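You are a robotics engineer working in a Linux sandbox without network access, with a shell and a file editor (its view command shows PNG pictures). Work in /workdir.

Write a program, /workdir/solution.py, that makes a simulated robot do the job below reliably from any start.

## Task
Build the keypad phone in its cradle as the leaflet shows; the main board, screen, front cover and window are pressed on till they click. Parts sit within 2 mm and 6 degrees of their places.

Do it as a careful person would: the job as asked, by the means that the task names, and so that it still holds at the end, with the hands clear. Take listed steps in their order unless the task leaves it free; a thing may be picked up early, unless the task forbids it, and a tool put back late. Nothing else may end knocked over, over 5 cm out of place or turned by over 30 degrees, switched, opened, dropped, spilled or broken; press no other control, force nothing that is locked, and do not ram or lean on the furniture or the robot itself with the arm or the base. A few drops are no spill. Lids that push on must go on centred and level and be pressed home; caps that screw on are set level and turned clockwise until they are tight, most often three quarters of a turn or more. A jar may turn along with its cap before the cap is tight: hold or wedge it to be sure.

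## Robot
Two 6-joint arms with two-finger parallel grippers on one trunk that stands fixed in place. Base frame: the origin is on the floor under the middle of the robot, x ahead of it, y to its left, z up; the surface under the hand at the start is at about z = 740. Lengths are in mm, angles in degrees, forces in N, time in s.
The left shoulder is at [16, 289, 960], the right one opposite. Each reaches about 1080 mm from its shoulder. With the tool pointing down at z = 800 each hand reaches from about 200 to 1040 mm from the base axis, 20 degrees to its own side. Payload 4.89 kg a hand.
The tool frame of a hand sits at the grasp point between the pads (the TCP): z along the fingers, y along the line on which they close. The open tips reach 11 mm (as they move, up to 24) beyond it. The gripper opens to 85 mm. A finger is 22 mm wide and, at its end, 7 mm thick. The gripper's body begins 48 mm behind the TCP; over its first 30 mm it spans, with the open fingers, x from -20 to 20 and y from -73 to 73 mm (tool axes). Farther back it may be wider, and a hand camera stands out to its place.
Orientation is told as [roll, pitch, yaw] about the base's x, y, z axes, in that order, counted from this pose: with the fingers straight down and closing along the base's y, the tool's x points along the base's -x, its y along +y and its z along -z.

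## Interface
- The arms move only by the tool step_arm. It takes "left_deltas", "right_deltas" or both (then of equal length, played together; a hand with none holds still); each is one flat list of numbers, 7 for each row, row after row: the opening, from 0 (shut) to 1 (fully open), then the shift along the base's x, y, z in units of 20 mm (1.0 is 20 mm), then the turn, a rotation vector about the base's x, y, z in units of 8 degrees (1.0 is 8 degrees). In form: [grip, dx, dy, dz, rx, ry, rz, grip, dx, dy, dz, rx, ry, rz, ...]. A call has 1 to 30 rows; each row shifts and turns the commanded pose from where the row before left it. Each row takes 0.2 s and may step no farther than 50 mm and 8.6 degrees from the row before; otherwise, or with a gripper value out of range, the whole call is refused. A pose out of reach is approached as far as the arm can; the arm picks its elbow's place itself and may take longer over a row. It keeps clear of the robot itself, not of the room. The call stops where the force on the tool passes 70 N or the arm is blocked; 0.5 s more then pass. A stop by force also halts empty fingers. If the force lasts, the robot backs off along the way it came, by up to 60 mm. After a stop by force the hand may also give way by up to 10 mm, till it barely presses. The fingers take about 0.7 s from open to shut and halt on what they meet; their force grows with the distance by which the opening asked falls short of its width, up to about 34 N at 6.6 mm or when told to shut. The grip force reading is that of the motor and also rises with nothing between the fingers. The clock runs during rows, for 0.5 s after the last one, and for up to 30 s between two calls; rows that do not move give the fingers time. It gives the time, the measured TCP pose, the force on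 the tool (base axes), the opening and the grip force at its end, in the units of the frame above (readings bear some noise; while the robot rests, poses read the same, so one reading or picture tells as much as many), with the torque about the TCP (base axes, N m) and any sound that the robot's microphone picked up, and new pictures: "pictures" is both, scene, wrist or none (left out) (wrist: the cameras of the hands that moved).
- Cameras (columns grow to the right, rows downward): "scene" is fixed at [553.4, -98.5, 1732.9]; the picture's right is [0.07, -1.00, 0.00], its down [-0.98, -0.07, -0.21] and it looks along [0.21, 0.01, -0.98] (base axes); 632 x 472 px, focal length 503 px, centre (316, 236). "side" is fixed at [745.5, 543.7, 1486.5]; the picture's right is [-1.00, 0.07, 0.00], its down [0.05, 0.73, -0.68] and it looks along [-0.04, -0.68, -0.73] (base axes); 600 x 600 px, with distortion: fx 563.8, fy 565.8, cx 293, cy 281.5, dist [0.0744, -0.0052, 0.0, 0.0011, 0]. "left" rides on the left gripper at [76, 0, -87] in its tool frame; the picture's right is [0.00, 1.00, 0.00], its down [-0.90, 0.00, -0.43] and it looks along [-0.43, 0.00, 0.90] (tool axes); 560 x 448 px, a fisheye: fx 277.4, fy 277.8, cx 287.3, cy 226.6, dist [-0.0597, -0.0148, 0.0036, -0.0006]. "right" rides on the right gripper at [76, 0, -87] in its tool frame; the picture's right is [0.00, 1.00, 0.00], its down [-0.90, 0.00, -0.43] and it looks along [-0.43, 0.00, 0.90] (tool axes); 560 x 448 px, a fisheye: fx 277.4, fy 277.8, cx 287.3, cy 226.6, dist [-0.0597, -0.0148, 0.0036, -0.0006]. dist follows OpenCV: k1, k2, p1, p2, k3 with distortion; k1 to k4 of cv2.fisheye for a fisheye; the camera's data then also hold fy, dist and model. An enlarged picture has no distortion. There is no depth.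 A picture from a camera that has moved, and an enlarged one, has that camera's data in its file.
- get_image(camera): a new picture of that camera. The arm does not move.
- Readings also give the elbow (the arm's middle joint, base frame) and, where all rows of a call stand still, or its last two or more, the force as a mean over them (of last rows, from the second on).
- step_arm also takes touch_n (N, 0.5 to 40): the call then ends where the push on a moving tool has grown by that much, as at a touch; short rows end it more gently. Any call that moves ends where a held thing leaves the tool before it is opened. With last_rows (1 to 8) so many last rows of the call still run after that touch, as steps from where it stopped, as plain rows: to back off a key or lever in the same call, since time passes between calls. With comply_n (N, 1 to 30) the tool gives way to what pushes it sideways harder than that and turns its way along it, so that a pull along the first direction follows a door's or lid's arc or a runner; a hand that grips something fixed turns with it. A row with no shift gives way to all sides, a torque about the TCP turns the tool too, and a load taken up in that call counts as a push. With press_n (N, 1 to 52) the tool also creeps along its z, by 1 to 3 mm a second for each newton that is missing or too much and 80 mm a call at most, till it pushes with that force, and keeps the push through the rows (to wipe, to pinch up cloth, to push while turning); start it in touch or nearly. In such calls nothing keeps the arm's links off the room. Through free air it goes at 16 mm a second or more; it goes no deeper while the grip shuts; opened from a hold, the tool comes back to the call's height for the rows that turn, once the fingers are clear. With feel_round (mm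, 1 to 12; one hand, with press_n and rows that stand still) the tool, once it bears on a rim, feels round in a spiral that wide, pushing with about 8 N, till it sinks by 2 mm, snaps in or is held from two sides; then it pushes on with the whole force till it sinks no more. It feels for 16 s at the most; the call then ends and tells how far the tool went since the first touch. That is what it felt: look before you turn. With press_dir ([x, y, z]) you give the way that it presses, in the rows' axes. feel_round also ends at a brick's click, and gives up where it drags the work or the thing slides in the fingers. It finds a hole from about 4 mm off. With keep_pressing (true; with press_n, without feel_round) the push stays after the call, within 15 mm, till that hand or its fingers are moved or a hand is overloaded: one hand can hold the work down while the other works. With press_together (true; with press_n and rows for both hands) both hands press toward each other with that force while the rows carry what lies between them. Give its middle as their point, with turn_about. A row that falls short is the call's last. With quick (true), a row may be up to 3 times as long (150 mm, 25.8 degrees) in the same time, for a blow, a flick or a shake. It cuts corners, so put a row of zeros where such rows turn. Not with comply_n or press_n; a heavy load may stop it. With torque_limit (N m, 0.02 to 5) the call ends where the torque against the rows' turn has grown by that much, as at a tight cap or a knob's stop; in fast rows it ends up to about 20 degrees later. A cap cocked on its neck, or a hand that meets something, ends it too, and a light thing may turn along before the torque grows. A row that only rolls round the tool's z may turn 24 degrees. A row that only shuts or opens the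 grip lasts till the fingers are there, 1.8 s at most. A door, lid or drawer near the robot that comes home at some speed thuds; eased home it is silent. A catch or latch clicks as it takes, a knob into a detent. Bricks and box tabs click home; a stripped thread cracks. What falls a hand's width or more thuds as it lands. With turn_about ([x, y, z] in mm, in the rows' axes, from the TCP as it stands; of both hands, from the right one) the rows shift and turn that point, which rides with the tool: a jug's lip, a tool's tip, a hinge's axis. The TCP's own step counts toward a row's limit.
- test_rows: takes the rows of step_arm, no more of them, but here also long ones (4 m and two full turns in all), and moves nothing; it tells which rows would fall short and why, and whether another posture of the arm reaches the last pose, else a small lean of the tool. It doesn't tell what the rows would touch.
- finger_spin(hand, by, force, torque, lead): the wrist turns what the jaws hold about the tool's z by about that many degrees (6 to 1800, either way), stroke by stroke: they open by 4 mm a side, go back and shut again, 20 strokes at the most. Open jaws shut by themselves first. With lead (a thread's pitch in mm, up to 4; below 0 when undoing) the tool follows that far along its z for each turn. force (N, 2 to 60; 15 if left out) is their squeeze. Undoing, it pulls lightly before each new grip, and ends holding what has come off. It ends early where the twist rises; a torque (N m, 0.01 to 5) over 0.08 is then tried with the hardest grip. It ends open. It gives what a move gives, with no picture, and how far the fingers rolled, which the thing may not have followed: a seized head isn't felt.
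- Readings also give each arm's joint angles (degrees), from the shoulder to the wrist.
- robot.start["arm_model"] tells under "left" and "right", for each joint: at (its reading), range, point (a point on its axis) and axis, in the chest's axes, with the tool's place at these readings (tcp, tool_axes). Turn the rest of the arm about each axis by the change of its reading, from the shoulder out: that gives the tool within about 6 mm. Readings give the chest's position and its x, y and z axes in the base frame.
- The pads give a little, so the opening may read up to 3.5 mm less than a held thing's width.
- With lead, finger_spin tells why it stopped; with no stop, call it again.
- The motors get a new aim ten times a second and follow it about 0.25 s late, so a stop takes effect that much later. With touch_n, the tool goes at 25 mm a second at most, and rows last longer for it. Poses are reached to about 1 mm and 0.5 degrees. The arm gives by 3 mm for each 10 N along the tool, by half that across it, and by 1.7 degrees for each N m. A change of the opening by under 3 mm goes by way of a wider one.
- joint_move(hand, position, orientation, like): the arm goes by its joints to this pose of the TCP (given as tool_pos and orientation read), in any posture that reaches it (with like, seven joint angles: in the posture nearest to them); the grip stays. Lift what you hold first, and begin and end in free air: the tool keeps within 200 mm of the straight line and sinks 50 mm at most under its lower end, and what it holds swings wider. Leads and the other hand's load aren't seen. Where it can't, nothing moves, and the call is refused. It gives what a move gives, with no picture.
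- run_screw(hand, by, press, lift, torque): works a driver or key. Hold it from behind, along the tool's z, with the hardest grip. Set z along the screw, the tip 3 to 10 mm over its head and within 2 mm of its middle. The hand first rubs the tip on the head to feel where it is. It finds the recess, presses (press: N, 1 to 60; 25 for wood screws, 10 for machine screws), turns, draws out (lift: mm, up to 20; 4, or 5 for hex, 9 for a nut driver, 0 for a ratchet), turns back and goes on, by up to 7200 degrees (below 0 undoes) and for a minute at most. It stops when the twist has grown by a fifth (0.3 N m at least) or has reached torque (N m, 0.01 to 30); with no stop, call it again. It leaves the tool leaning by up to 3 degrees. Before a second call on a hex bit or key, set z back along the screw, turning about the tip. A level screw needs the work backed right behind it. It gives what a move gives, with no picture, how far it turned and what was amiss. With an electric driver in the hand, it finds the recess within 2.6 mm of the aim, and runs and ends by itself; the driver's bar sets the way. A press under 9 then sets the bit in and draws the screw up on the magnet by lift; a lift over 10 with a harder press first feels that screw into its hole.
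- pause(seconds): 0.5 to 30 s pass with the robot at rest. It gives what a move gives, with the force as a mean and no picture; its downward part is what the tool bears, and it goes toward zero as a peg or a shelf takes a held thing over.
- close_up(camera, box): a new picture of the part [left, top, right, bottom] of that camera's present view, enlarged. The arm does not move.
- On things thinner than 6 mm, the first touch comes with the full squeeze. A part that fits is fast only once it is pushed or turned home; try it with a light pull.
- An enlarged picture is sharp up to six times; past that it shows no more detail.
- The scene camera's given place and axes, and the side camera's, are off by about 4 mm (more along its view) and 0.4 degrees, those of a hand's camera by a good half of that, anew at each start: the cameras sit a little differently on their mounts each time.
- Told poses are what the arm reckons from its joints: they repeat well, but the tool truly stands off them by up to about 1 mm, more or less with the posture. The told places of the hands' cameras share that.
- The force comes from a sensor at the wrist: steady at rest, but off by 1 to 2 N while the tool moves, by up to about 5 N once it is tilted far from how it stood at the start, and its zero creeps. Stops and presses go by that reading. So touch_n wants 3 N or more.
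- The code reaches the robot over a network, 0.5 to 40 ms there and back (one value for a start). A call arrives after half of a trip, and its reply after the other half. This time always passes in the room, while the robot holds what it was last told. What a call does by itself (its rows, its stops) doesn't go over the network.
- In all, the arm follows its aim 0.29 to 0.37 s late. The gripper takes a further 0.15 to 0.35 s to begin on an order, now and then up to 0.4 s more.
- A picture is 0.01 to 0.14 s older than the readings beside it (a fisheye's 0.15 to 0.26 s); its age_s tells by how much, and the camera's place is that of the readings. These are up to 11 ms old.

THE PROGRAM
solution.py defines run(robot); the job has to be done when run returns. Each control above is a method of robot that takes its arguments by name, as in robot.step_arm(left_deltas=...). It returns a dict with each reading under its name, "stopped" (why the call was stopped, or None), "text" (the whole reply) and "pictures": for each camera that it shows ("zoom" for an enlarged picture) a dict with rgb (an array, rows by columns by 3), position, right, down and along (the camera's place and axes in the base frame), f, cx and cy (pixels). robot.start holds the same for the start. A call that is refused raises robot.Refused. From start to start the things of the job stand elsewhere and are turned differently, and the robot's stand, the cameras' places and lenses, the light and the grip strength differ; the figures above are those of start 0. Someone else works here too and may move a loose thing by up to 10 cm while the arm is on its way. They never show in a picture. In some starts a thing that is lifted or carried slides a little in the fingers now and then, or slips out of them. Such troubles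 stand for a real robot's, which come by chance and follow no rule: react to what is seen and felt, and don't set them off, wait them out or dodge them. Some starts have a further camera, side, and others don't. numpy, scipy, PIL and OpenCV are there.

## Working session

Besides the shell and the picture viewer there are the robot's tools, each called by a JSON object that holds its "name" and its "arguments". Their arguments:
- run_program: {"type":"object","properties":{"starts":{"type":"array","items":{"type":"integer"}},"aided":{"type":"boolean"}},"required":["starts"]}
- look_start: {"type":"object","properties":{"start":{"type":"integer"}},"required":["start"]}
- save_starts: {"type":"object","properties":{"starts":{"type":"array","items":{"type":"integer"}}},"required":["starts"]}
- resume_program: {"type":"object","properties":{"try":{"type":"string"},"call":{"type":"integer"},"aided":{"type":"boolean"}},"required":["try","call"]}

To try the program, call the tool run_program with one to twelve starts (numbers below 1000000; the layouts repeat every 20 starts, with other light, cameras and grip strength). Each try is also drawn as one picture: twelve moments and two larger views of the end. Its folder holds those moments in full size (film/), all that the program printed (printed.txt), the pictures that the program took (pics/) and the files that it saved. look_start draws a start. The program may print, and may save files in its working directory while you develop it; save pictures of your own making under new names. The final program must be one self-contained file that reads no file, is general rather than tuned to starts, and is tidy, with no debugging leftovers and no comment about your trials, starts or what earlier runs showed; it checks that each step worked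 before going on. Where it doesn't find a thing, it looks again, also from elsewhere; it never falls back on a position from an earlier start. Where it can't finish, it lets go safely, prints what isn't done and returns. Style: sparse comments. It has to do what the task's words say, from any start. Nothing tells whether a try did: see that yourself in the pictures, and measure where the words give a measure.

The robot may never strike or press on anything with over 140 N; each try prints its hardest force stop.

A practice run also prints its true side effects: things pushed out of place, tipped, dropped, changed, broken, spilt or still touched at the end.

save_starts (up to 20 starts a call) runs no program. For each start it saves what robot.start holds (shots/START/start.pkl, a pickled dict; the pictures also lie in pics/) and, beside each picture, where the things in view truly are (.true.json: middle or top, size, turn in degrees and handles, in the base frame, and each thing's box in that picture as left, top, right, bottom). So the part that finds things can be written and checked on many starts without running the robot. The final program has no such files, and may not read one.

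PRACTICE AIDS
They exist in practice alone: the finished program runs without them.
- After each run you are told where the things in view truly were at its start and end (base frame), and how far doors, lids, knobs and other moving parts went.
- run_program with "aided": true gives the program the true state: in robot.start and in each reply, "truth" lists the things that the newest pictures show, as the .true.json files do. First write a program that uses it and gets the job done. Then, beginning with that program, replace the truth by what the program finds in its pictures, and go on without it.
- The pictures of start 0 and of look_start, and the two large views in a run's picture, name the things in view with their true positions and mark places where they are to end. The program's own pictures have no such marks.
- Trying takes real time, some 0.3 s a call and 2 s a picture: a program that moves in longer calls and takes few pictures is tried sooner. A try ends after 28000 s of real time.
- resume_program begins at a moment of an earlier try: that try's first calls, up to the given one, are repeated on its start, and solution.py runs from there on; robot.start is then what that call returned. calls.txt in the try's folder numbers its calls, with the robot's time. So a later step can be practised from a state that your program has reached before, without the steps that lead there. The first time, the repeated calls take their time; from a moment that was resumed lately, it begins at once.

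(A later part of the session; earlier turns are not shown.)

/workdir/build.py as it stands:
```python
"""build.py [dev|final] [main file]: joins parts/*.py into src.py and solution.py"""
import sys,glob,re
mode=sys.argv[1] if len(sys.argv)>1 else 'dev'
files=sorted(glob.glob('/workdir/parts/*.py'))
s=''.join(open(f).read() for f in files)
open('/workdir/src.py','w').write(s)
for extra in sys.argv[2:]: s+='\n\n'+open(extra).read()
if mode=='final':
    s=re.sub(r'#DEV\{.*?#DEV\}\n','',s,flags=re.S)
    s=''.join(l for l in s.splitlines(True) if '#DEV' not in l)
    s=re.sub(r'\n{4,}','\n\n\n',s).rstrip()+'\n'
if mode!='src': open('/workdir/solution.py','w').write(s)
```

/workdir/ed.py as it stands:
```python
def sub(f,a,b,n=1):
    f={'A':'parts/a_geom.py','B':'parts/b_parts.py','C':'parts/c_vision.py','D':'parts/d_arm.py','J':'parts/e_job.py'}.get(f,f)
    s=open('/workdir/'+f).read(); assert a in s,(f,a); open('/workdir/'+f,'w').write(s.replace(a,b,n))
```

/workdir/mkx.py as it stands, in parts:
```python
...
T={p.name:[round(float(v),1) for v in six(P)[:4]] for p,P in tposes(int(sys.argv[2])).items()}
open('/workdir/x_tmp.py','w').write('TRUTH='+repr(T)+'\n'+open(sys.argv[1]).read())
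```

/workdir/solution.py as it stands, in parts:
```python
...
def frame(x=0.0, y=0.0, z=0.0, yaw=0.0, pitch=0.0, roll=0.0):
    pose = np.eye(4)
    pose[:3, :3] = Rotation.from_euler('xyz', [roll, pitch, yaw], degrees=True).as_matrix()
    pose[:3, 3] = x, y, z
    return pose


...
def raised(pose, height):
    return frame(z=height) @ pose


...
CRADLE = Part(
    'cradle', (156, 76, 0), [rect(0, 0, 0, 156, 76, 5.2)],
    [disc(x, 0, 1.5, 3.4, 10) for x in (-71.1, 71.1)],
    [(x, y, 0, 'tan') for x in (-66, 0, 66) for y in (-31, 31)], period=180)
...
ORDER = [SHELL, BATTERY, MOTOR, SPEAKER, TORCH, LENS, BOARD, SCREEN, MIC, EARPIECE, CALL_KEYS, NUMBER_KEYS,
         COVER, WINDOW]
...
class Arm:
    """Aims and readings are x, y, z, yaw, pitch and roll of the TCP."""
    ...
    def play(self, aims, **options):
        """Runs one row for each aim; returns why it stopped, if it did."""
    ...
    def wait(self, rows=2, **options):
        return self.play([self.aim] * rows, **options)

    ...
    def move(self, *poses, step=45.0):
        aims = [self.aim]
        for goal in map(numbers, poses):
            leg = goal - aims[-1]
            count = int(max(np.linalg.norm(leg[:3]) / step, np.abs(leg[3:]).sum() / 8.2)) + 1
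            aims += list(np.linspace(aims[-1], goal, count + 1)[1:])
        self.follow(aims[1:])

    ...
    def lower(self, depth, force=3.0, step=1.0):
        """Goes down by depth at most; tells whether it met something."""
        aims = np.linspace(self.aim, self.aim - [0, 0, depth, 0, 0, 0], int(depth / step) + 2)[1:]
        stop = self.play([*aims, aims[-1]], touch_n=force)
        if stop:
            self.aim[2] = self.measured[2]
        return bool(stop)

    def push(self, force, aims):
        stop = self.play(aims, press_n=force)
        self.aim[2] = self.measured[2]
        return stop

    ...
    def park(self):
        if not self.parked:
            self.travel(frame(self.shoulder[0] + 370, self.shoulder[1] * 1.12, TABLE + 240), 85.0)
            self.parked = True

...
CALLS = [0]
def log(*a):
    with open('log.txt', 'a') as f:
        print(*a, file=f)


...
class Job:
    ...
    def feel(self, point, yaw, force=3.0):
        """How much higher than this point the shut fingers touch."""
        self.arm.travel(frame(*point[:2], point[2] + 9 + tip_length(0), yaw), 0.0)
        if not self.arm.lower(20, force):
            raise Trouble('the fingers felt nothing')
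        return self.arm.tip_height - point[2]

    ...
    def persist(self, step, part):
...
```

```bash
cd /workdir && cat parts/e_job.py
```

```text
# ---------------------------------------------------------------- the job

FOUND = 0.45  # the least likeness at which a thing counts as seen


class Job:
    def __init__(self, robot):
        self.arms = [Arm(robot, 'left'), Arm(robot, 'right')]
        self.arm = self.arms[0]           # the one at work; the other is parked
        self.places = {}                  # where each thing was last seen
        self.seats = {CRADLE: np.eye(4)}  # the built parts, in the cradle's frame

    def use(self, arm):
        for other in self.arms:
            if other is not arm:
                other.park()
        self.arm = arm

    def nearest_arm(self, point):
        return max(self.arms, key=lambda arm: arm.spare_reach(point))

    def seat_of(self, part):
        return self.seats[part.host] @ frame(*part.seat)

    # ------------------------------------------------------------ finding things

    def overlook(self, place, radius):
        self.use(self.nearest_arm(place[:3, 3]))
        self.arm.travel(self.arm.within_reach(frame(*place[:3, 3] + (-40, 0, 1.5 * radius))), 85.0)
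        return self.arm.look(around(place[:3, 3], radius))

    def others(self, part):
        return {other: place for other, place in self.places.items() if other is not part and other not in self.seats}

    def survey(self, parts, xs, ys):
        TAG[0] = 'survey'  #DEV
        tiles = [frame(x, y, TABLE + 7, -90) for y in ys for x in xs]
        views = [self.overlook(tile, 190) for tile in tiles]
        missing = []
        for part in parts:
            matches = [spot(view, part, tile, 125, taken=self.others(part)) for view, tile in zip(views, tiles)]
            score, pose = max(matches, key=first)
            log('  seen', part.name, np.sort([m[0] for m in matches])[::-1][:4], numbers(pose)[:4])  #DEV
            if score > FOUND:
                self.places[part] = pose
            else:
                missing.append(part)
        return missing

    def find(self, parts):
        missing = self.survey(parts, (580, 800), (330, 110, -110, -330))
        if missing:
            missing = self.survey(missing, (470, 690, 890), (440, 220, 0.1, -220, -440))
        if missing:
            raise Trouble(f'the {missing[0].name} is not to be seen')

    def seek(self, part):
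        """Looks for a part about its last place, then all over the bench."""
        TAG[0] = 'seek ' + part.name  #DEV
        last = self.places[part]
        for x, y in ((0, 0), (0, 1), (0, -1), (-1, 0), (1, 0), (1, 1), (-1, 1), (-1, -1), (1, -1)):
            tile = frame(last[0, 3] + 90 * x, last[1, 3] + 110 * y, TABLE + 8, yaw_of(last))
            view, radius = self.overlook(tile, 100), 100 - part.radius / 2
            score, pose = spot(view, part, tile, radius, height=3, taken=self.others(part), lean=True)
            if score < FOUND + 0.1 and x == y == 0:
                score, pose = spot(view, part, raised(tile, 6), radius, height=4, lean=True)
            log('  seek', part.name, round(score, 2), numbers(pose))  #DEV
            if score > FOUND + 0.1:
                self.places[part] = pose
                return
        self.find([part])

    def locate(self, part, yaw):
        """A close look at a part; if it is not there, it is sought before the step is given up."""
        TAG[0] = 'locate ' + part.name  #DEV
        arm, last = self.arm, level(self.places[part])
        arm.travel(arm.within_reach(frame(*last[:2, 3], CRUISE, yaw) @ frame(40)), 0.0 if part.small else 60.0)
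        view = arm.look(part.surround(last, 12))
        score, pose = pin_down(view, part, last, 12, 12, 4.0, lean=part is not CRADLE)
        log('  locate', part.name, round(score, 2), numbers(pose), 'moved', numbers(between(last, pose))[:4])  #DEV
        if score < FOUND:
            self.seek(part)
            raise Trouble(f'the {part.name} was not where it had been')
        self.places[part] = pose
        return view

    def feel(self, point, yaw, force=3.0):
        """How much higher than this point the shut fingers touch."""
        self.arm.travel(frame(*point[:2], point[2] + 9 + tip_length(0), yaw), 0.0)
        if not self.arm.lower(20, force):
            raise Trouble('the fingers felt nothing')
        return self.arm.tip_height - point[2]

    def calibrate(self, arm):
        """Finds how the hand's camera sits, from a touch on the cradle and from views round it."""
        views, matches = [], []
        for yaw in (-90, 90, 0):
            self.use(arm)
            views.append(self.locate(CRADLE, yaw))
            arm.move(arm.within_reach(frame(*self.places[CRADLE][:2, 3], CRUISE - 10, yaw) @ frame(15)))
            views[-1] = arm.look(CRADLE.surround(self.places[CRADLE], 2))
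            pose = fit(views[-1], CRADLE.edges, self.places[CRADLE], (3, 3, 3, 3, 1, 1))[0]
            matches.append(match_edges(views[-1], CRADLE.edges, pose, 0.4))
        pose = self.places[CRADLE]
        pose = raised(pose, self.feel(pose[:3, 3], 0))

        def errors(x):
            for view in views:
                view.set_mount(x[6:])
            return np.concatenate([edge_errors(v, m, pose @ frame(*x[:6])) for v, m in zip(views, matches)])

        x = np.zeros(12)
        for scale in (4, 1, 0.25):
            x = improve(errors, x, np.array([9, 9, 0.002, 5, 0.01, 0.01, 4, 4, 4, 0.002, 0.4, 0.4]), scale)
        log('CAL', arm.name, 'mount', x[6:], 'pose', numbers(pose @ frame(*x[:6])), 'median', np.median(np.abs(errors(x))).round(3))  #DEV
        if np.median(np.abs(errors(x))) > 0.3:
            raise Trouble('the views of the cradle do not agree')
        arm.mount = x[6:]
        arm.cradle = self.places[CRADLE] = level(pose @ frame(*x[:6]))

    def see_phone(self, part):
        """The present pose of the part's seat, from a picture of the cradle and what it holds."""
        arm = self.arm
        cradle, hosts = arm.cradle, [part.host]
        seat = cradle @ self.seat_of(part)
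        corners = CRADLE.surround(cradle, 1)
        view = arm.look(corners[np.linalg.norm(corners - seat[:3, 3], axis=1) < 105])
        while hosts[0] is not CRADLE:
            hosts.insert(0, hosts[0].host)
        top = part.box(seat if arm.held is None else arm.pose @ arm.held, 1.2)
        for host in hosts:
            later = [*self.seats][[*self.seats].index(host) + 1:]
            boxes = [top] + [other.box(cradle @ self.seats[other]) for other in later]
            guess = cradle @ self.seats[host]
            sigma = (1, 1, 0.01, 0.5, 0.02, 0.02) if host is CRADLE else (0.3, 0.3, 0.002, 0.2, 0.002, 0.002)
            pose, share = fit(view, host.edges, guess, sigma, 2.0 if host is CRADLE else 1.0, boxes)
            log('  phone:', host.name, round(share, 2), numbers(between(guess, pose))[:4])  #DEV
            if host is CRADLE:
                cradle = pose
            elif share > 0.4:
                change = between(cradle, pose) @ np.linalg.inv(self.seats[host])
                self.seats.update({other: change @ self.seats[other] for other in (host, *later)})
        return cradle @ self.seat_of(part), view

    def see_hold(self, part):
        arm = self.arm
        view = arm.look(part.surround(arm.pose @ arm.held, 6))
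        spread, tilt = (0.4, 1.5) if part.turn else (1.5, 0.4), 0.3 if part.small else 1.0
        sigma = (*spread, 0.03, part.turning / 6, tilt, tilt)
        fits = [(*fit(view, part.edges, arm.pose @ frame(x) @ arm.held, sigma, 1.0), x) for x in (0, -1.5, 1.5, -3, 3)]
        pose, share, _ = max(fits, key=lambda match: match[1] - 0.03 * abs(match[2]))
        log('  in hand', round(share, 2), numbers(between(arm.pose, pose) @ np.linalg.inv(frame(yaw=yaw_of(arm.held)))) - (*arm.held[:3, 3], 0, 0, 0), 'w', arm.width, arm.reply[arm.name + '_grasp_force'])  #DEV
        if share > 0.5:
            arm.held = between(arm.pose, pose)

    def inspect(self, part):
        """Where the part lies, in the frame of its seat; None if it is not there."""
        TAG[0] = 'inspect ' + part.name  #DEV
        arm = self.arm
        seat = arm.cradle @ self.seat_of(part)
        arm.travel(arm.within_reach(frame(*seat[:2, 3], CRUISE, arm.aim[3]) @ frame(30)), 85.0)
        seat, view = self.see_phone(part)
        edges = part.edges[part.edges[:, 5] == 0]
        sigma = (1, 1, 0.05, part.turning, 0.1, 0.1)
        guesses = seat, pin_down(view, part, seat, 6, 8, 0.01)[1]
        pose, share = max((fit(view, edges, guess, sigma, 1.0) for guess in guesses), key=itemgetter(1))
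        log('  INSPECT', part.name, round(share, 2), round(likeness(view, part, pose), 2), numbers(between(seat, pose))[[0, 1, 3]])  #DEV
        self.places[part] = pose
        return between(seat, pose) if share > 0.45 else None

    # ------------------------------------------------------------ handling

    def plan(self, part):
        """The hand's pose on the part, and the turn by which the part may go in."""
        width, tips = part.grip
        phone, lying = yaw_of(self.places[CRADLE]), yaw_of(self.places[part])
        options = []
        for half in (0, 180):
            for turn in (0, 180) if part.period < 360 else (0,):
                yaws = wrap(np.array([lying, phone + turn]) + part.turn + half)
                cost = np.abs(yaws).max() // 125 * 10 + turn / 60 + (wrap(half + turn) != 0) * np.sign(part.seat[0])
                cost += np.abs(yaws[0]) / 200
                shift = part.shift if turn == 0 else -part.shift
                options.append((cost, frame(shift, 0, tips + tip_length(width), part.turn + half), turn))
        return min(options, key=first)[1:]

    def pick(self, part, hold):
        arm, width = self.arm, part.grip[0]
        view = self.locate(part, yaw_of(self.places[part] @ hold))
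        pose = self.places[part]
        excess = self.feel(apply(pose, part.feel), yaw_of(pose @ hold))
        arm.rise(8)
        sight = pose[:3, 3] - view.eye
        pose = frame(*sight * excess / sight[2]) @ pose
        sigma = (2, 2, 0.002, part.turning, 0.01, 0.01)
        pose, share = fit(view, part.edges, pose, sigma)
        log('  felt', round(excess, 2), 'pose', numbers(pose), round(share, 2))  #DEV
        self.places[part] = pose
        goal = pose @ hold
        arm.opening = width + 9
        arm.move(raised(frame(*arm.aim), 2), goal @ frame(z=part.size[2] + 4), step=10)
        grounded = arm.lower(arm.aim[2] - goal[2, 3], step=2.0)
        if not grounded:
            arm.settle(goal, (2, 2, 0.25, 2, 2, 2))
        elif arm.measured[2] > goal[2, 3] + 2.5:
            raise Trouble(f'the fingers met something by the {part.name}')
        pose, share = fit(arm.look(part.surround(pose, 4)), part.edges, pose, sigma)
        held = between(arm.pose, pose)
        log('  open fingers', round(share, 2), numbers(held), 'grounded' * grounded)  #DEV
        arm.set_opening(width - (5 if grounded else 3.5))
        if not arm.gripping:
            raise Trouble(f'the fingers missed the {part.name}')
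        arm.held = frame(held[0, 3], 0, held[2, 3], -yaw_of(hold))
        arm.rise(12)

    def release(self, part):
        self.arm.held = None
        self.arm.set_opening(part.grip[0] + 1.5)
        self.arm.rise(14)

    def place(self, part, turn):
        TAG[0] = 'place ' + part.name  #DEV
        arm, above = self.arm, frame(0, 0, part.hover, turn)
        arm.travel(arm.cradle @ self.seat_of(part) @ above @ np.linalg.inv(arm.held))
        self.see_hold(part)
        seat = self.see_phone(part)[0]
        goal = seat @ above @ np.linalg.inv(arm.held)
        log('  correction', numbers(between(arm.pose, goal)))  #DEV
        angle = np.degrees(0.2 / part.radius)
        arm.settle(goal, (0.2, 0.2, 1, angle, 2 * angle, 2 * angle))
        touched = arm.lower(part.hover - part.drop)
        log('  DOWN', part.name, touched, numbers(between(seat @ frame(yaw=turn), arm.pose @ arm.held)), 'F', arm.force)  #DEV
        if not arm.gripping:
            raise Trouble(f'the {part.name} slipped')
        self.release(part)
        return seat

    def click(self, part, seat):
        arm = self.arm
        for x, y, z, opening, turn in part.presses:
            point = apply(seat, (x, y, z))
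            arm.travel(frame(*point[:2], point[2] + 8 + tip_length(opening), arm.aim[3]), opening)
            arm.lower(12)
            log('  before press', round(arm.tip_height - point[2], 2), arm.clicked)  #DEV
            for force in (8, 14, 20, 28, 36, 45, 52):
                arm.push(force, [arm.aim] * 6)
                log('  press', force, round(arm.tip_height - point[2], 2), arm.force, arm.clicked)  #DEV
                if arm.clicked:
                    break
            arm.rise(8)
            log('  after press', round(self.feel(point, arm.aim[3]), 2))  #DEV
            arm.rise(8)

    def secure(self, part, seat):
        """Presses the part home, and makes sure that it is."""
        arm = self.arm
        if part.presses:
            self.click(part, seat)
        else:
            excess = self.feel(apply(seat, np.add(part.feel, (part.shift, 0, 0))), arm.aim[3], 6.0)
            arm.rise(8)
            log('  TAP', part.name, round(excess, 2))  #DEV
        off = self.inspect(part)
        if off is None:
            raise Trouble(f'the {part.name} is not in its seat')
        self.seats[part] = self.seat_of(part) @ frame(*off[:2, 3], 0, yaw_of(off))

    def recover(self, part):
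        """Frees the hand, and finds the part again if it has fallen."""
        arm = self.arm
        arm.aim = arm.measured.copy()
        if arm.held is not None and arm.gripping:
            goal = self.places[part] @ np.linalg.inv(arm.held)
            arm.travel(raised(goal, 6))
            arm.lower(6)
            self.release(part)
        elif arm.held is not None:
            self.places[part], arm.held = arm.pose @ arm.held, None
            self.seek(part)
        else:
            arm.rise(15)

    def fit_in(self, part):
        log('PART', part.name)  #DEV
        if part not in self.places:
            self.places[part] = self.kit
            self.seek(part)
        hold, turn = self.plan(part)
        points = [self.places[part][:3, 3], (self.places[CRADLE] @ self.seat_of(part))[:3, 3]]
        able = [arm for arm in self.arms if arm.cradle is not None]
        self.use(max(able, key=lambda arm: min(map(arm.spare_reach, points))))
        self.pick(part, hold)
        self.secure(part, self.place(part, turn))

    def persist(self, step, part):
        for _ in range(5):
            try:
                return step(part)
            except Trouble as trouble:
                print(f'{trouble}; trying again')
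                log('TROUBLE', trouble)  #DEV
                self.recover(part)
        raise Trouble(f'the {part.name} would not go in')

    def build(self):
        self.find([CRADLE] + [part for part in ORDER if not part.small])
        self.places[CRADLE] = self.places[CRADLE] @ frame(yaw=180 * (wrap(yaw_of(self.places[CRADLE])) > 0))
        if abs(wrap(yaw_of(self.places[NUMBER_KEYS]) - yaw_of(self.places[SCREEN]))) > 90:
            self.places[NUMBER_KEYS] = self.places[NUMBER_KEYS] @ frame(yaw=180)
        middle = (self.places[BATTERY] + self.places[BOARD])[:3, 3] / 2
        self.kit = frame(*middle, yaw_of(self.places[BATTERY]))
        for arm in self.arms:
            if arm.spare_reach(self.places[CRADLE][:3, 3]) > 5:
                self.calibrate(arm)
        for part in ORDER:
            self.persist(self.fit_in, part)


def run(robot):
    job = Job(robot)
    try:
        job.build()
    except Trouble as trouble:
        print(trouble)
    finally:
        dump()  #DEV
    for arm in job.arms:
        arm.park()
```

```bash
cd /workdir && ls runs | tail -5 && ls runs/023* && grep -n -i -e click -e sound -e hear -e micro runs/023*/*.txt | head; tail -70 runs/023*/log.txt | cut -c1-260
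```

```text
019_start3
020_start3
021_start3
022_start3
023_start3
calls.txt
film
film.png
log.txt
pics
printed.txt
shots.pkl
solution.py
runs/023_start3/log.txt:330:      #221 l t=410.6 n=22 at [689.8  -8.9 784.2 -89.8   0.2  -0.2] err [ 0.2  0.   9.7  0.1  0.2 -0.1] F [0.1 0.2 1. ] o=0.0 w=0.0 g=22.2 {'touch_n': 3.0} stopped in row 14 (left hand): the force on the tool changed by as much as was asked; the commanded pose now l {'heard': 'snap', 'stopped in row 14 (left hand)': "the force on the tool changed by as much as was asked; the commanded pose now lies on the row's line, as far along as the tool got"}
      #216 l t=398.8 n=18 at [649.6  10.  897.9   0.   -0.1  -0.1] err [-0.4 -0.2 -0.1 -0.  -0.1 -0.1] F [ 0.1  0.  -0.1] o=85.0 w=85.3 g=0.2   
    [picture 58 seek main board box [185, 118, 392, 311] f 660.0]
  seek main board 0.91 [690.47   9.47 760.42 -89.88   0.     0.  ]
PART main board
      #218 l t=404.4 n=17 at [690.  -31.2 805.7 -89.8   0.2  -0.2] err [-0.6 -0.7 -0.3  0.1  0.2 -0.2] F [0.3 0.2 0.1] o=60.0 w=60.5 g=0.0   
    [picture 59 locate main board box [214, 35, 368, 292] f 481.7]
  locate main board 0.92 [689.53   9.14 760.32 -89.89   0.     0.  ] moved [ 0.33 -0.94 -0.1  -0.01]
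      #220 l t=407.3 n=5 at [689.8  -9.1 794.5 -89.8   0.2  -0.2] err [ 0.2 -0.2 -0.1  0.1  0.2 -0.2] F [-0.2  0.3  0.2] o=0.0 w=0.0 g=24.7   
      #221 l t=410.6 n=22 at [689.8  -8.9 784.2 -89.8   0.2  -0.2] err [ 0.2  0.   9.7  0.1  0.2 -0.1] F [0.1 0.2 1. ] o=0.0 w=0.0 g=22.2 {'touch_n': 3.0} stopped in row 14 (left hand): the force on the tool changed by as much as was asked; the commanded pose 
      #222 l t=412.0 n=4 at [689.8  -9.  792.1 -89.8   0.2  -0.2] err [ 0.2 -0.1 -0.1  0.1  0.2 -0.1] F [ 0.3 -0.2 -0.7] o=0.0 w=0.0 g=24.7   
  felt -1.31 pose [689.59   9.08 759.02 -89.77   0.     0.  ] 0.74
      #223 l t=413.6 n=5 at [689.8   9.2 785.9 -89.8   0.    0. ] err [ 0.2  0.1  0.3 -0.   0.  -0. ] F [-0.2 -0.2 -0.4] o=54.0 w=54.8 g=0.2   
      #224 l t=415.1 n=5 at [689.9   9.2 779.2 -89.9   0.    0. ] err [ 0.2  0.1  0.5 -0.1  0.  -0. ] F [-0.7  0.1 -0.1] o=54.0 w=54.8 g=0.0 {'touch_n': 3.0}  
      #225 l t=417.1 n=7 at [689.9   9.2 779.2 -89.9   0.    0. ] err [ 0.3  0.1  0.5 -0.1  0.  -0. ] F [-0.2  0.4  0.2] o=54.0 w=54.8 g=0.2   
      #226 l t=419.1 n=7 at [689.9   9.2 779.2 -89.9   0.    0. ] err [ 0.3  0.1  0.5 -0.1  0.  -0. ] F [ 0.3  0.4 -0.4] o=54.0 w=54.8 g=0.3   
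      #227 l t=421.1 n=7 at [689.8   9.3 778.3 -89.9   0.    0. ] err [ 0.2  0.2 -0.3 -0.1  0.  -0. ] F [-0.1  0.  -0.1] o=54.0 w=54.8 g=0.0   
      #228 l t=423.1 n=7 at [689.8   9.3 778.4 -89.9   0.    0. ] err [ 0.2  0.2 -0.3 -0.1  0.  -0. ] F [-0.5  0.4  0. ] o=54.0 w=54.8 g=0.0   
    [picture 60 locate main board box [217, 141, 362, 359] f 640.2]
  open fingers 0.91 [  0.06   0.4  -19.38   0.09   0.    -0.  ] 
      #230 l t=424.7 n=3 at [689.9   9.3 778.5 -89.9   0.    0.1] err [ 0.3  0.1 -0.2 -0.1  0.   0.1] F [0.4 0.4 0. ] o=41.5 w=44.8 g=8.1   
      #231 l t=426.3 n=5 at [690.    9.3 790.5 -89.9   0.    0. ] err [ 0.4  0.1 -0.2 -0.1  0.  -0. ] F [-0.1  0.3 -1.4] o=41.5 w=44.8 g=8.1   
      #232 l t=427.9 n=5 at [689.9   9.2 786.1 -89.8   0.    0. ] err [-0.2 -0.6 -0.   0.   0.  -0. ] F [-0.2  0.6 -0.3] o=41.5 w=44.8 g=7.6   
    [picture 61 place main board box [213, 135, 368, 361] f 611.7]
  in hand 0.92 [-0.07  0.14 -0.    0.08  0.07 -0.18] w 44.8 7.6
    [picture 62 place main board box [199, 91, 383, 356] f 502.0]
  phone: cradle 0.96 [0.15 0.11 0.   0.03]
  phone: back shell 0.42 [ 0.08  0.03 -0.    0.  ]
  correction [-0.28  0.2  -0.   -0.11 -0.07  0.18]
      #235 l t=430.1 n=7 at [690.    9.  785.8 -89.9   0.    0. ] err [-0.1 -0.5 -0.3  0.   0.  -0.2] F [-0.2  0.5 -0.6] o=41.5 w=44.8 g=7.9   
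      #236 l t=432.1 n=7 at [690.1   9.2 786.3 -89.8   0.    0. ] err [ 0.  -0.2  0.2  0.1  0.1 -0.2] F [ 0.4  0.3 -0.8] o=41.5 w=44.8 g=8.3   
      #237 l t=434.0 n=7 at [690.2   9.2 785.8 -89.9   0.    0. ] err [ 0.1 -0.3 -0.3  0.   0.1 -0.2] F [-0.1  0.7 -0.5] o=41.5 w=44.8 g=8.2   
      #238 l t=436.0 n=7 at [690.3   9.2 786.1 -89.9   0.    0. ] err [ 0.2 -0.3  0.   0.   0.1 -0.1] F [-0.3 -0.1 -1. ] o=41.5 w=44.8 g=7.8   
      #239 l t=438.0 n=7 at [689.8   9.5 785.8 -89.9  -0.1   0.5] err [-0.3  0.1 -0.3  0.  -0.   0.3] F [ 0.2  0.3 -0.6] o=41.5 w=44.8 g=8.1   
      #240 l t=440.0 n=7 at [689.5   9.5 786.  -89.9  -0.1   0.5] err [-0.6  0.1 -0.1  0.  -0.   0.3] F [-0.6  0.1 -0.5] o=41.5 w=44.8 g=7.3   
      #241 l t=442.0 n=7 at [690.    9.5 786.3 -89.9  -0.1   0.5] err [-0.1  0.   0.2  0.  -0.   0.3] F [-0.1  0.2 -1. ] o=41.5 w=44.8 g=8.0   
      #242 l t=444.4 n=9 at [690.    9.5 779.2 -89.9  -0.1   0.5] err [-0.1  0.   0.1  0.  -0.   0.3] F [ 0.3  0.  -0.3] o=41.5 w=44.8 g=8.2 {'touch_n': 3.0}  
  DOWN main board False [-0.01  0.01  1.1   0.01 -0.03  0.32] F [ 0.3  0.  -0.3]
      #243 l t=446.1 n=3 at [690.1   9.5 779.3 -89.9  -0.1   0.5] err [-0.   0.   0.2  0.  -0.   0.3] F [ 0.3 -0.4  0. ] o=46.5 w=47.5 g=0.1   
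      #244 l t=447.7 n=5 at [690.1   9.7 793.2 -89.9  -0.1   0.5] err [-0.   0.2  0.1  0.  -0.   0.3] F [-0.6  0.2 -0.7] o=46.5 w=47.5 g=0.1   
      #245 l t=449.3 n=5 at [690.2  -2.7 792.2 -89.9  -0.2   0.2] err [-0.1 -0.2  0.3  0.  -0.2  0.2] F [-0.2  0.   0.4] o=0.0 w=0.0 g=25.6   
      #246 l t=452.2 n=14 at [690.5  -2.9 784.3 -89.8  -0.1   0.2] err [ 0.2 -0.4  4.4  0.1 -0.1  0.2] F [-0.2  0.2  1.1] o=0.0 w=0.0 g=22.0 {'touch_n': 3.0} stopped in row 12 (left hand): the force on the tool changed by as much as was asked; the commanded po
  before press 0.4 False
      #247 l t=454.0 n=6 at [690.8  -3.1 784.  -89.8  -0.2   0.3] err [ 0.5 -0.6 -0.3  0.1 -0.2  0.3] F [-1.3  0.3  7.6] o=0.0 w=0.0 g=22.0 {'press_n': 8}  
        TEXT []
  press 8 0.1 [-1.3  0.3  7.6] False
      #248 l t=455.7 n=6 at [690.8  -2.9 783.8 -89.8  -0.3   0.4] err [ 0.5 -0.4 -0.2  0.1 -0.3  0.4] F [-0.6 -0.6 13.6] o=0.0 w=0.0 g=22.4 {'press_n': 14}  
        TEXT []
  press 14 -0.1 [-0.6 -0.6 13.6] False
      #249 l t=457.5 n=6 at [690.9  -3.3 783.5 -89.8  -0.2   0.5] err [ 0.6 -0.8 -0.3  0.1 -0.2  0.5] F [-2.   2.2 19.9] o=0.0 w=0.0 g=21.4 {'press_n': 20}  
        TEXT []
  press 20 -0.4 [-2.   2.2 19.9] False
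      #250 l t=459.3 n=6 at [690.9  -3.3 783.3 -89.8  -0.3   0.5] err [ 0.6 -0.8 -0.2  0.1 -0.3  0.5] F [-4.6  1.4 28. ] o=0.0 w=0.0 g=22.3 {'press_n': 28}  
        TEXT []
  press 28 -0.6 [-4.6  1.4 28. ] False
      #251 l t=461.1 n=6 at [690.9  -3.3 783.2 -89.8  -0.2   0.6] err [ 0.6 -0.8 -0.1  0.1 -0.2  0.6] F [-6.9  2.6 36. ] o=0.0 w=0.0 g=22.5 {'press_n': 36}  
        TEXT []
  press 36 -0.7 [-6.9  2.6 36. ] False
      #252 l t=462.9 n=6 at [690.9  -3.3 783.1 -89.8  -0.2   0.6] err [ 0.6 -0.8 -0.1  0.1 -0.2  0.6] F [-8.9  3.8 44.4] o=0.0 w=0.0 g=22.4 {'press_n': 45}  
        TEXT []
  press 45 -0.8 [-8.9  3.8 44.4] False
      #253 l t=464.7 n=6 at [690.9  -3.4 783.  -89.8  -0.2   0.7] err [ 0.6 -0.9 -0.1  0.1 -0.2  0.7] F [-10.5   4.7  50.4] o=0.0 w=0.0 g=22.3 {'press_n': 52}  
        TEXT []
  press 52 -0.9 [-10.5   4.7  50.4] False
      #254 l t=466.0 n=4 at [691.   -3.4 783.2 -89.8  -0.2   0.6] err [ 0.7 -0.9 -7.8  0.1 -0.2  0.6] F [-6.2  2.4 36.2] o=0.0 w=0.0 g=22.0   
      #255 l t=467.2 n=3 at [691.1  -3.4 783.2 -89.8  -0.2   0.6] err [ 0.8 -0.9 -7.8  0.1 -0.2  0.6] F [-6.3  2.5 36.1] o=0.0 w=0.0 g=21.9   
TROUBLE the left arm did not get there (it fell short)
      #256 l t=468.8 n=5 at [690.8  -2.9 783.9 -89.8  -0.2   0.3] err [ -0.3   0.5 -14.3   0.    0.   -0.3] F [ 1.1 -0.9  6.6] o=0.0 w=0.0 g=21.7   
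      #257 l t=470.0 n=3 at [690.6  -2.4 783.9 -89.8  -0.2   0.3] err [ -0.5   1.  -14.3   0.    0.   -0.3] F [ 0.6 -0.6  6.5] o=0.0 w=0.0 g=21.9   
      #258 l t=474.6 n=20 at [429.2 469.9 976.6  -0.4   0.2  -0.3] err [-0.9 -0.4 -3.4 -0.4  0.2 -0.3] F [ 0.1  0.  -0.6] o=85.0 w=84.8 g=0.0   
      #259 l t=475.8 n=3 at [429.3 470.  976.6  -0.4   0.2  -0.3] err [-0.8 -0.3 -3.4 -0.4  0.2 -0.3] F [ 0.2 -0.2 -0.7] o=85.0 w=84.8 g=0.1   
```

```bash
cd /workdir && grep -n -i -o -e "#[0-9]* [lr] t=.\{0,60\}.*'heard': '[a-z ,]*'" runs/0*/log.txt | sed -e 's/err.*heard/ heard/' | cut -c1-200; sed -n 1,400p runs/023*/calls.txt | sed -n 205,250p | cut -c1-200; cat runs/023*/printed.txt | tail -20
```

```text
runs/023_start3/log.txt:330:#221 l t=410.6 n=22 at [689.8  -8.9 784.2 -89.8   0.2  -0.2]  heard': 'snap'
205 380.2 s step_arm
206 382.1 s step_arm
207 382.1 s close_up
208 383.8 s step_arm
209 385.4 s step_arm
210 388.1 s step_arm
211 388.1 s close_up
212 388.2 s close_up
213 390.3 s step_arm
214 392.3 s step_arm
215 394.6 s step_arm
216 398.8 s step_arm
217 398.8 s close_up
218 404.4 s step_arm
219 404.4 s close_up
220 407.3 s step_arm
221 410.6 s step_arm
222 412.0 s step_arm
223 413.6 s step_arm
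224 415.1 s step_arm
225 417.1 s step_arm
226 419.1 s step_arm
227 421.1 s step_arm
228 423.1 s step_arm
229 423.1 s close_up
230 424.7 s step_arm
231 426.3 s step_arm
232 427.9 s step_arm
233 427.9 s close_up
234 428.0 s close_up
235 430.1 s step_arm
236 432.1 s step_arm
237 434.0 s step_arm
238 436.0 s step_arm
239 438.0 s step_arm
240 440.0 s step_arm
241 442.0 s step_arm
242 444.4 s step_arm
243 446.1 s step_arm
244 447.7 s step_arm
245 449.3 s step_arm
246 452.2 s step_arm
247 454.0 s step_arm
248 455.7 s step_arm
249 457.5 s step_arm
250 459.3 s step_arm
Traceback (most recent call last):
  File "solution.py", line 972, in run
    arm.park()
    ~~~~~~~~^^
  File "solution.py", line 587, in park
    self.travel(frame(self.shoulder[0] + 370, self.shoulder[1] * 1.12, TABLE + 240), 85.0)
    ~~~~~~~~~~~^^^^^^^^^^^^^^^^^^^^^^^^^^^^^^^^^^^^^^^^^^^^^^^^^^^^^^^^^^^^^^^^^^^^^^^^^^^
  File "solution.py", line 548, in travel
    self.move(raised(here, top - here[2, 3]), raised(pose, top - pose[2, 3]), pose)
    ~~~~~~~~~^^^^^^^^^^^^^^^^^^^^^^^^^^^^^^^^^^^^^^^^^^^^^^^^^^^^^^^^^^^^^^^^^^^^^^
  File "solution.py", line 541, in move
    self.follow(aims[1:])
    ~~~~~~~~~~~^^^^^^^^^^
  File "solution.py", line 532, in follow
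    raise Trouble(f'the {self.name} arm did not get there ({stop or "it fell short"})')
<run_path>.Trouble: the left arm did not get there (it fell short)
```

View /workdir/start0/pics/000_scene.png

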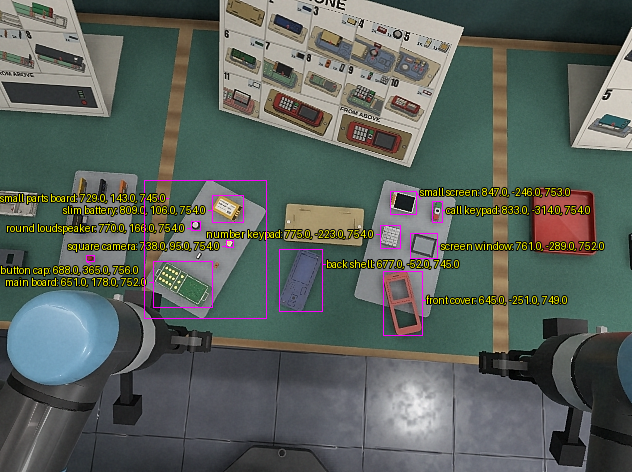

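```bash
cd /workdir
python3 - <<'E'
from ed import sub
sub('D',"""        self.held = None    # the pose of the part in the hand
""","""        self.held = None    # the pose of the part in the hand
        self.clicked = False
""")
sub('D',"""        self.force = np.array(reply[self.name + '_force'])
""","""        self.force = np.array(reply[self.name + '_force'])
        self.clicked |= any(sound in str(reply.get('heard')) for sound in ('snap', 'click'))
""")
sub('D',"""    def push(self, force, aims):
        stop = self.play(aims, press_n=force)
        self.aim[2] = self.measured[2]
        return stop

    @property
    def clicked(self):
        return 'click' in self.reply['text']

    def rise(self, height):
        self.move(raised(frame(*self.aim), height), step=6.0)
""","""    def rise(self, height):
        self.move(raised(frame(*self.aim), height), step=6.0)

    def back_off(self, height=8.0):
        \"\"\"Rises from a push, under which the arm has given way from its aim by an unknown amount.\"\"\"
        top = self.aim + [0, 0, height + 0.3 * max(self.force[2], 0), 0, 0, 0]
        self.play([*np.linspace(self.aim, top, 4)[1:], top, top])
        self.aim = self.measured.copy()
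""")
sub('D',"""    if 'press_n' in options: log('        TEXT', [l for l in r['text'].splitlines() if not l.startswith(('left', 'right', 'chest', 't:'))])
""","""    if r.get('heard'): log('  HEARD', r['heard'], CALLS[0])
""")
sub('D',"""not k.startswith(('left', 'right', 'chest', 'truth'))""","""not k.startswith(('left', 'right', 'chest', 'truth', 'stopped'))""")
sub('D',"""def dump():
""","""STATES = {}


def state(job, part):
    STATES[part.name] = dict(call=CALLS[0], places={k.name: v.copy() for k, v in job.places.items()}, seats={k.name: v.copy() for k, v in job.seats.items()}, kit=job.kit,
        arm=job.arms.index(job.arm), arms=[{k: (v.copy() if isinstance(v, np.ndarray) else v) for k, v in vars(a).items() if k not in ('robot', 'reply', 'lens')} for a in job.arms],
        lens=[{k: a.lens[k] for k in ('f', 'cx', 'cy', 'dist')} for a in job.arms])


def dump():
    pickle.dump(STATES, open('states.pkl', 'wb'))
""")
sub('J',"""            arm.lower(12)
            log('  before press', round(arm.tip_height - point[2], 2), arm.clicked)  #DEV
            for force in (8, 14, 20, 28, 36, 45, 52):
                arm.push(force, [arm.aim] * 6)
                log('  press', force, round(arm.tip_height - point[2], 2), arm.force, arm.clicked)  #DEV
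                if arm.clicked:
                    break
            arm.rise(8)
            log('  after press', round(self.feel(point, arm.aim[3]), 2))  #DEV
            arm.rise(8)
""","""            arm.lower(12, step=0.4)
            log('  before press', round(arm.tip_height - point[2], 2), arm.clicked)  #DEV
            for force in (4, 6, 8, 11, 14, 20, 28, 36):
                if arm.clicked:
                    break
                arm.wait(6, press_n=force)
                log('  press', force, round(arm.tip_height - point[2], 2), arm.force, arm.clicked)  #DEV
            arm.back_off()
""")
sub('J',"""            arm.rise(15)
""","""            arm.back_off(15)
""")
sub('J',"""        for part in ORDER:
            self.persist(self.fit_in, part)
""","""        self.assemble(ORDER)

    def assemble(self, parts):
        for part in parts:
            state(self, part)  #DEV
            for arm in self.arms:
                arm.clicked = False
            self.persist(self.fit_in, part)
""")
E
cat > resume.py <<'E'
"""resume.py RUN 'part name' [n parts]: builds a solution.py that goes on from that try's state"""
import sys,glob,pickle,base64,subprocess
d=glob.glob('/workdir/runs/%s*'%sys.argv[1])[0]
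S=pickle.load(open(d+'/states.pkl','rb')); name=[k for k in S if sys.argv[2] in k][0]; s=S[name]
n=int(sys.argv[3]) if len(sys.argv)>3 else 99
open('/workdir/x_tmp.py','w').write('''
def run(robot):
    import base64
    s = pickle.loads(base64.b64decode(%r))
    P = {p.name: p for p in ORDER + [CRADLE]}
    job = Job.__new__(Job)
    job.arms = []
    CALLS[0] = s['call']
    for v, lens in zip(s['arms'], s['lens']):
        a = Arm.__new__(Arm); vars(a).update(v); a.robot = robot; a.lens = dict(lens, rgb=np.zeros((448, 560, 3))); a.reply = robot.start
        job.arms.append(a)
    job.arm = job.arms[s['arm']]
    job.places = {P[k]: v for k, v in s['places'].items()}
    job.seats = {P[k]: v for k, v in s['seats'].items()}
    job.kit = s['kit']
    k = ORDER.index(P[%r])
    try:
        job.assemble(ORDER[k:k + %d])
    except Trouble as t:
        print(t)
    finally:
        dump()
    for arm in job.arms:
        arm.park()
'''%(base64.b64encode(pickle.dumps(s)),name,n))
subprocess.run(['python3','build.py','dev','x_tmp.py'])
print(d.split('/')[-1],'call',s['call'],name)
E
python3 build.py dev
```

```text
(no output)
```

{"name": "run_program", "arguments": {"starts": [0,9]}}

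```text
start 0: the program ran to its end; ended at 72 s after 22 calls; force stops 0; side effects: none; picture: runs/024_start0/film.png
truly, at the start (base frame, mm): back shell middle [677.0, -52.0, 745.0], turned 163.0 degrees; slim battery middle [809.0, 106.0, 754.0], turned -114.0 degrees; round loudspeaker middle [770.0, 166.0, 754.0], turned -114.0 degrees; vibration motor middle [754.0, 131.0, 754.0], turned -114.0 degrees; square camera middle [738.0, 95.0, 754.0], turned -114.0 degrees; torch lamp middle [724.0, 186.0, 754.0], turned -114.0 degrees; earpiece middle [709.0, 152.0, 753.0], turned -114.0 degrees; microphone middle [692.0, 115.0, 753.0], turned -114.0 degrees; number keypad middle [775.0, -223.0, 754.0], turned -102.0 degrees; call keypad middle [833.0, -314.0, 754.0], turned -102.0 degrees; main board middle [651.0, 178.0, 752.0], turned -114.0 degrees; small screen middle [847.0, -246.0, 753.0], turned -102.0 degrees; front cover middle [645.0, -251.0, 749.0], turned 16.0 degrees; screen window middle [761.0, -289.0, 752.0], turned -102.0 degrees; small parts board middle [729.0, 143.0, 745.0], turned -114.0 degrees; button cap middle [688.0, 365.0, 756.0], turned -90.0 degrees
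truly, at the end (base frame, mm): back shell middle [677.0, -52.0, 745.0], turned 163.0 degrees; slim battery middle [809.0, 106.0, 754.0], turned -114.0 degrees; round loudspeaker middle [770.0, 166.0, 754.0], turned -114.0 degrees; vibration motor middle [754.0, 131.0, 754.0], turned -114.0 degrees; square camera middle [738.0, 95.0, 754.0], turned -114.0 degrees; torch lamp middle [724.0, 186.0, 754.0], turned -114.0 degrees; earpiece middle [709.0, 152.0, 753.0], turned -114.0 degrees; microphone middle [692.0, 115.0, 753.0], turned -114.0 degrees; number keypad middle [775.0, -223.0, 754.0], turned -102.0 degrees; call keypad middle [833.0, -314.0, 754.0], turned -102.0 degrees; main board middle [651.0, 178.0, 752.0], turned -114.0 degrees; small screen middle [847.0, -246.0, 753.0], turned -102.0 degrees; front cover middle [645.0, -251.0, 749.0], turned 16.0 degrees; screen window middle [761.0, -289.0, 752.0], turned -102.0 degrees; power bank lid middle [670.0, 590.0, 747.0], turned -90.0 degrees; button cap middle [688.0, 365.0, 756.0], turned -90.0 degrees
the left arm did not get there (it fell short)

start 9: the program ran to its end; ended at 743 s after 410 calls; force stops 0; side effects: none; picture: runs/024_start9/film.png
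truly, at the start (base frame, mm): back shell middle [650.0, 3.0, 745.0], turned -102.0 degrees; slim battery middle [744.0, 271.0, 754.0], turned -73.0 degrees; round loudspeaker middle [676.0, 290.0, 754.0], turned -73.0 degrees; vibration motor middle [687.0, 254.0, 754.0], turned -73.0 degrees; square camera middle [698.0, 216.0, 754.0], turned -73.0 degrees; torch lamp middle [628.0, 276.0, 754.0], turned -73.0 degrees; earpiece middle [639.0, 239.0, 753.0], turned -73.0 degrees; microphone middle [651.0, 201.0, 753.0], turned -73.0 degrees; number keypad middle [730.0, -168.0, 754.0], turned -92.0 degrees; call keypad middle [803.0, -248.0, 754.0], turned -92.0 degrees; main board middle [579.0, 221.0, 752.0], turned -73.0 degrees; small screen middle [805.0, -178.0, 753.0], turned -92.0 degrees; front cover middle [647.0, -202.0, 749.0], turned -92.0 degrees; screen window middle [728.0, -236.0, 752.0], turned -92.0 degrees; small parts board middle [660.0, 246.0, 745.0], turned -73.0 degrees; charge display middle [705.0, 435.0, 754.0], turned -90.0 degrees
truly, at the end (base frame, mm): back shell middle [740.0, 10.0, 757.0], turned -90.0 degrees; slim battery middle [740.0, 32.0, 756.0], turned -90.0 degrees; round loudspeaker middle [732.0, -9.0, 756.0], turned -90.0 degrees; vibration motor middle [752.0, -9.0, 756.0], turned -91.0 degrees; square camera middle [740.0, -28.0, 756.0], turned -90.0 degrees; torch lamp middle [740.0, -41.0, 756.0], turned -90.0 degrees; earpiece middle [739.0, -42.0, 762.0], turned -90.0 degrees; microphone middle [736.0, 62.0, 762.0], turned -91.0 degrees; number keypad middle [740.0, 42.0, 764.0], turned -90.0 degrees; call keypad middle [740.0, 18.0, 764.0], turned -91.0 degrees; main board middle [740.0, 10.0, 761.0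], turned -90.0 degrees; small screen middle [740.0, -14.0, 762.0], turned -91.0 degrees; front cover middle [740.0, 10.0, 762.0], turned -90.0 degrees; screen window middle [740.0, -15.0, 767.0], turned -90.0 degrees; button cap middle [638.0, 465.0, 756.0], turned -90.0 degrees; charging board middle [705.0, 497.0, 758.0], turned -90.0 degrees
```

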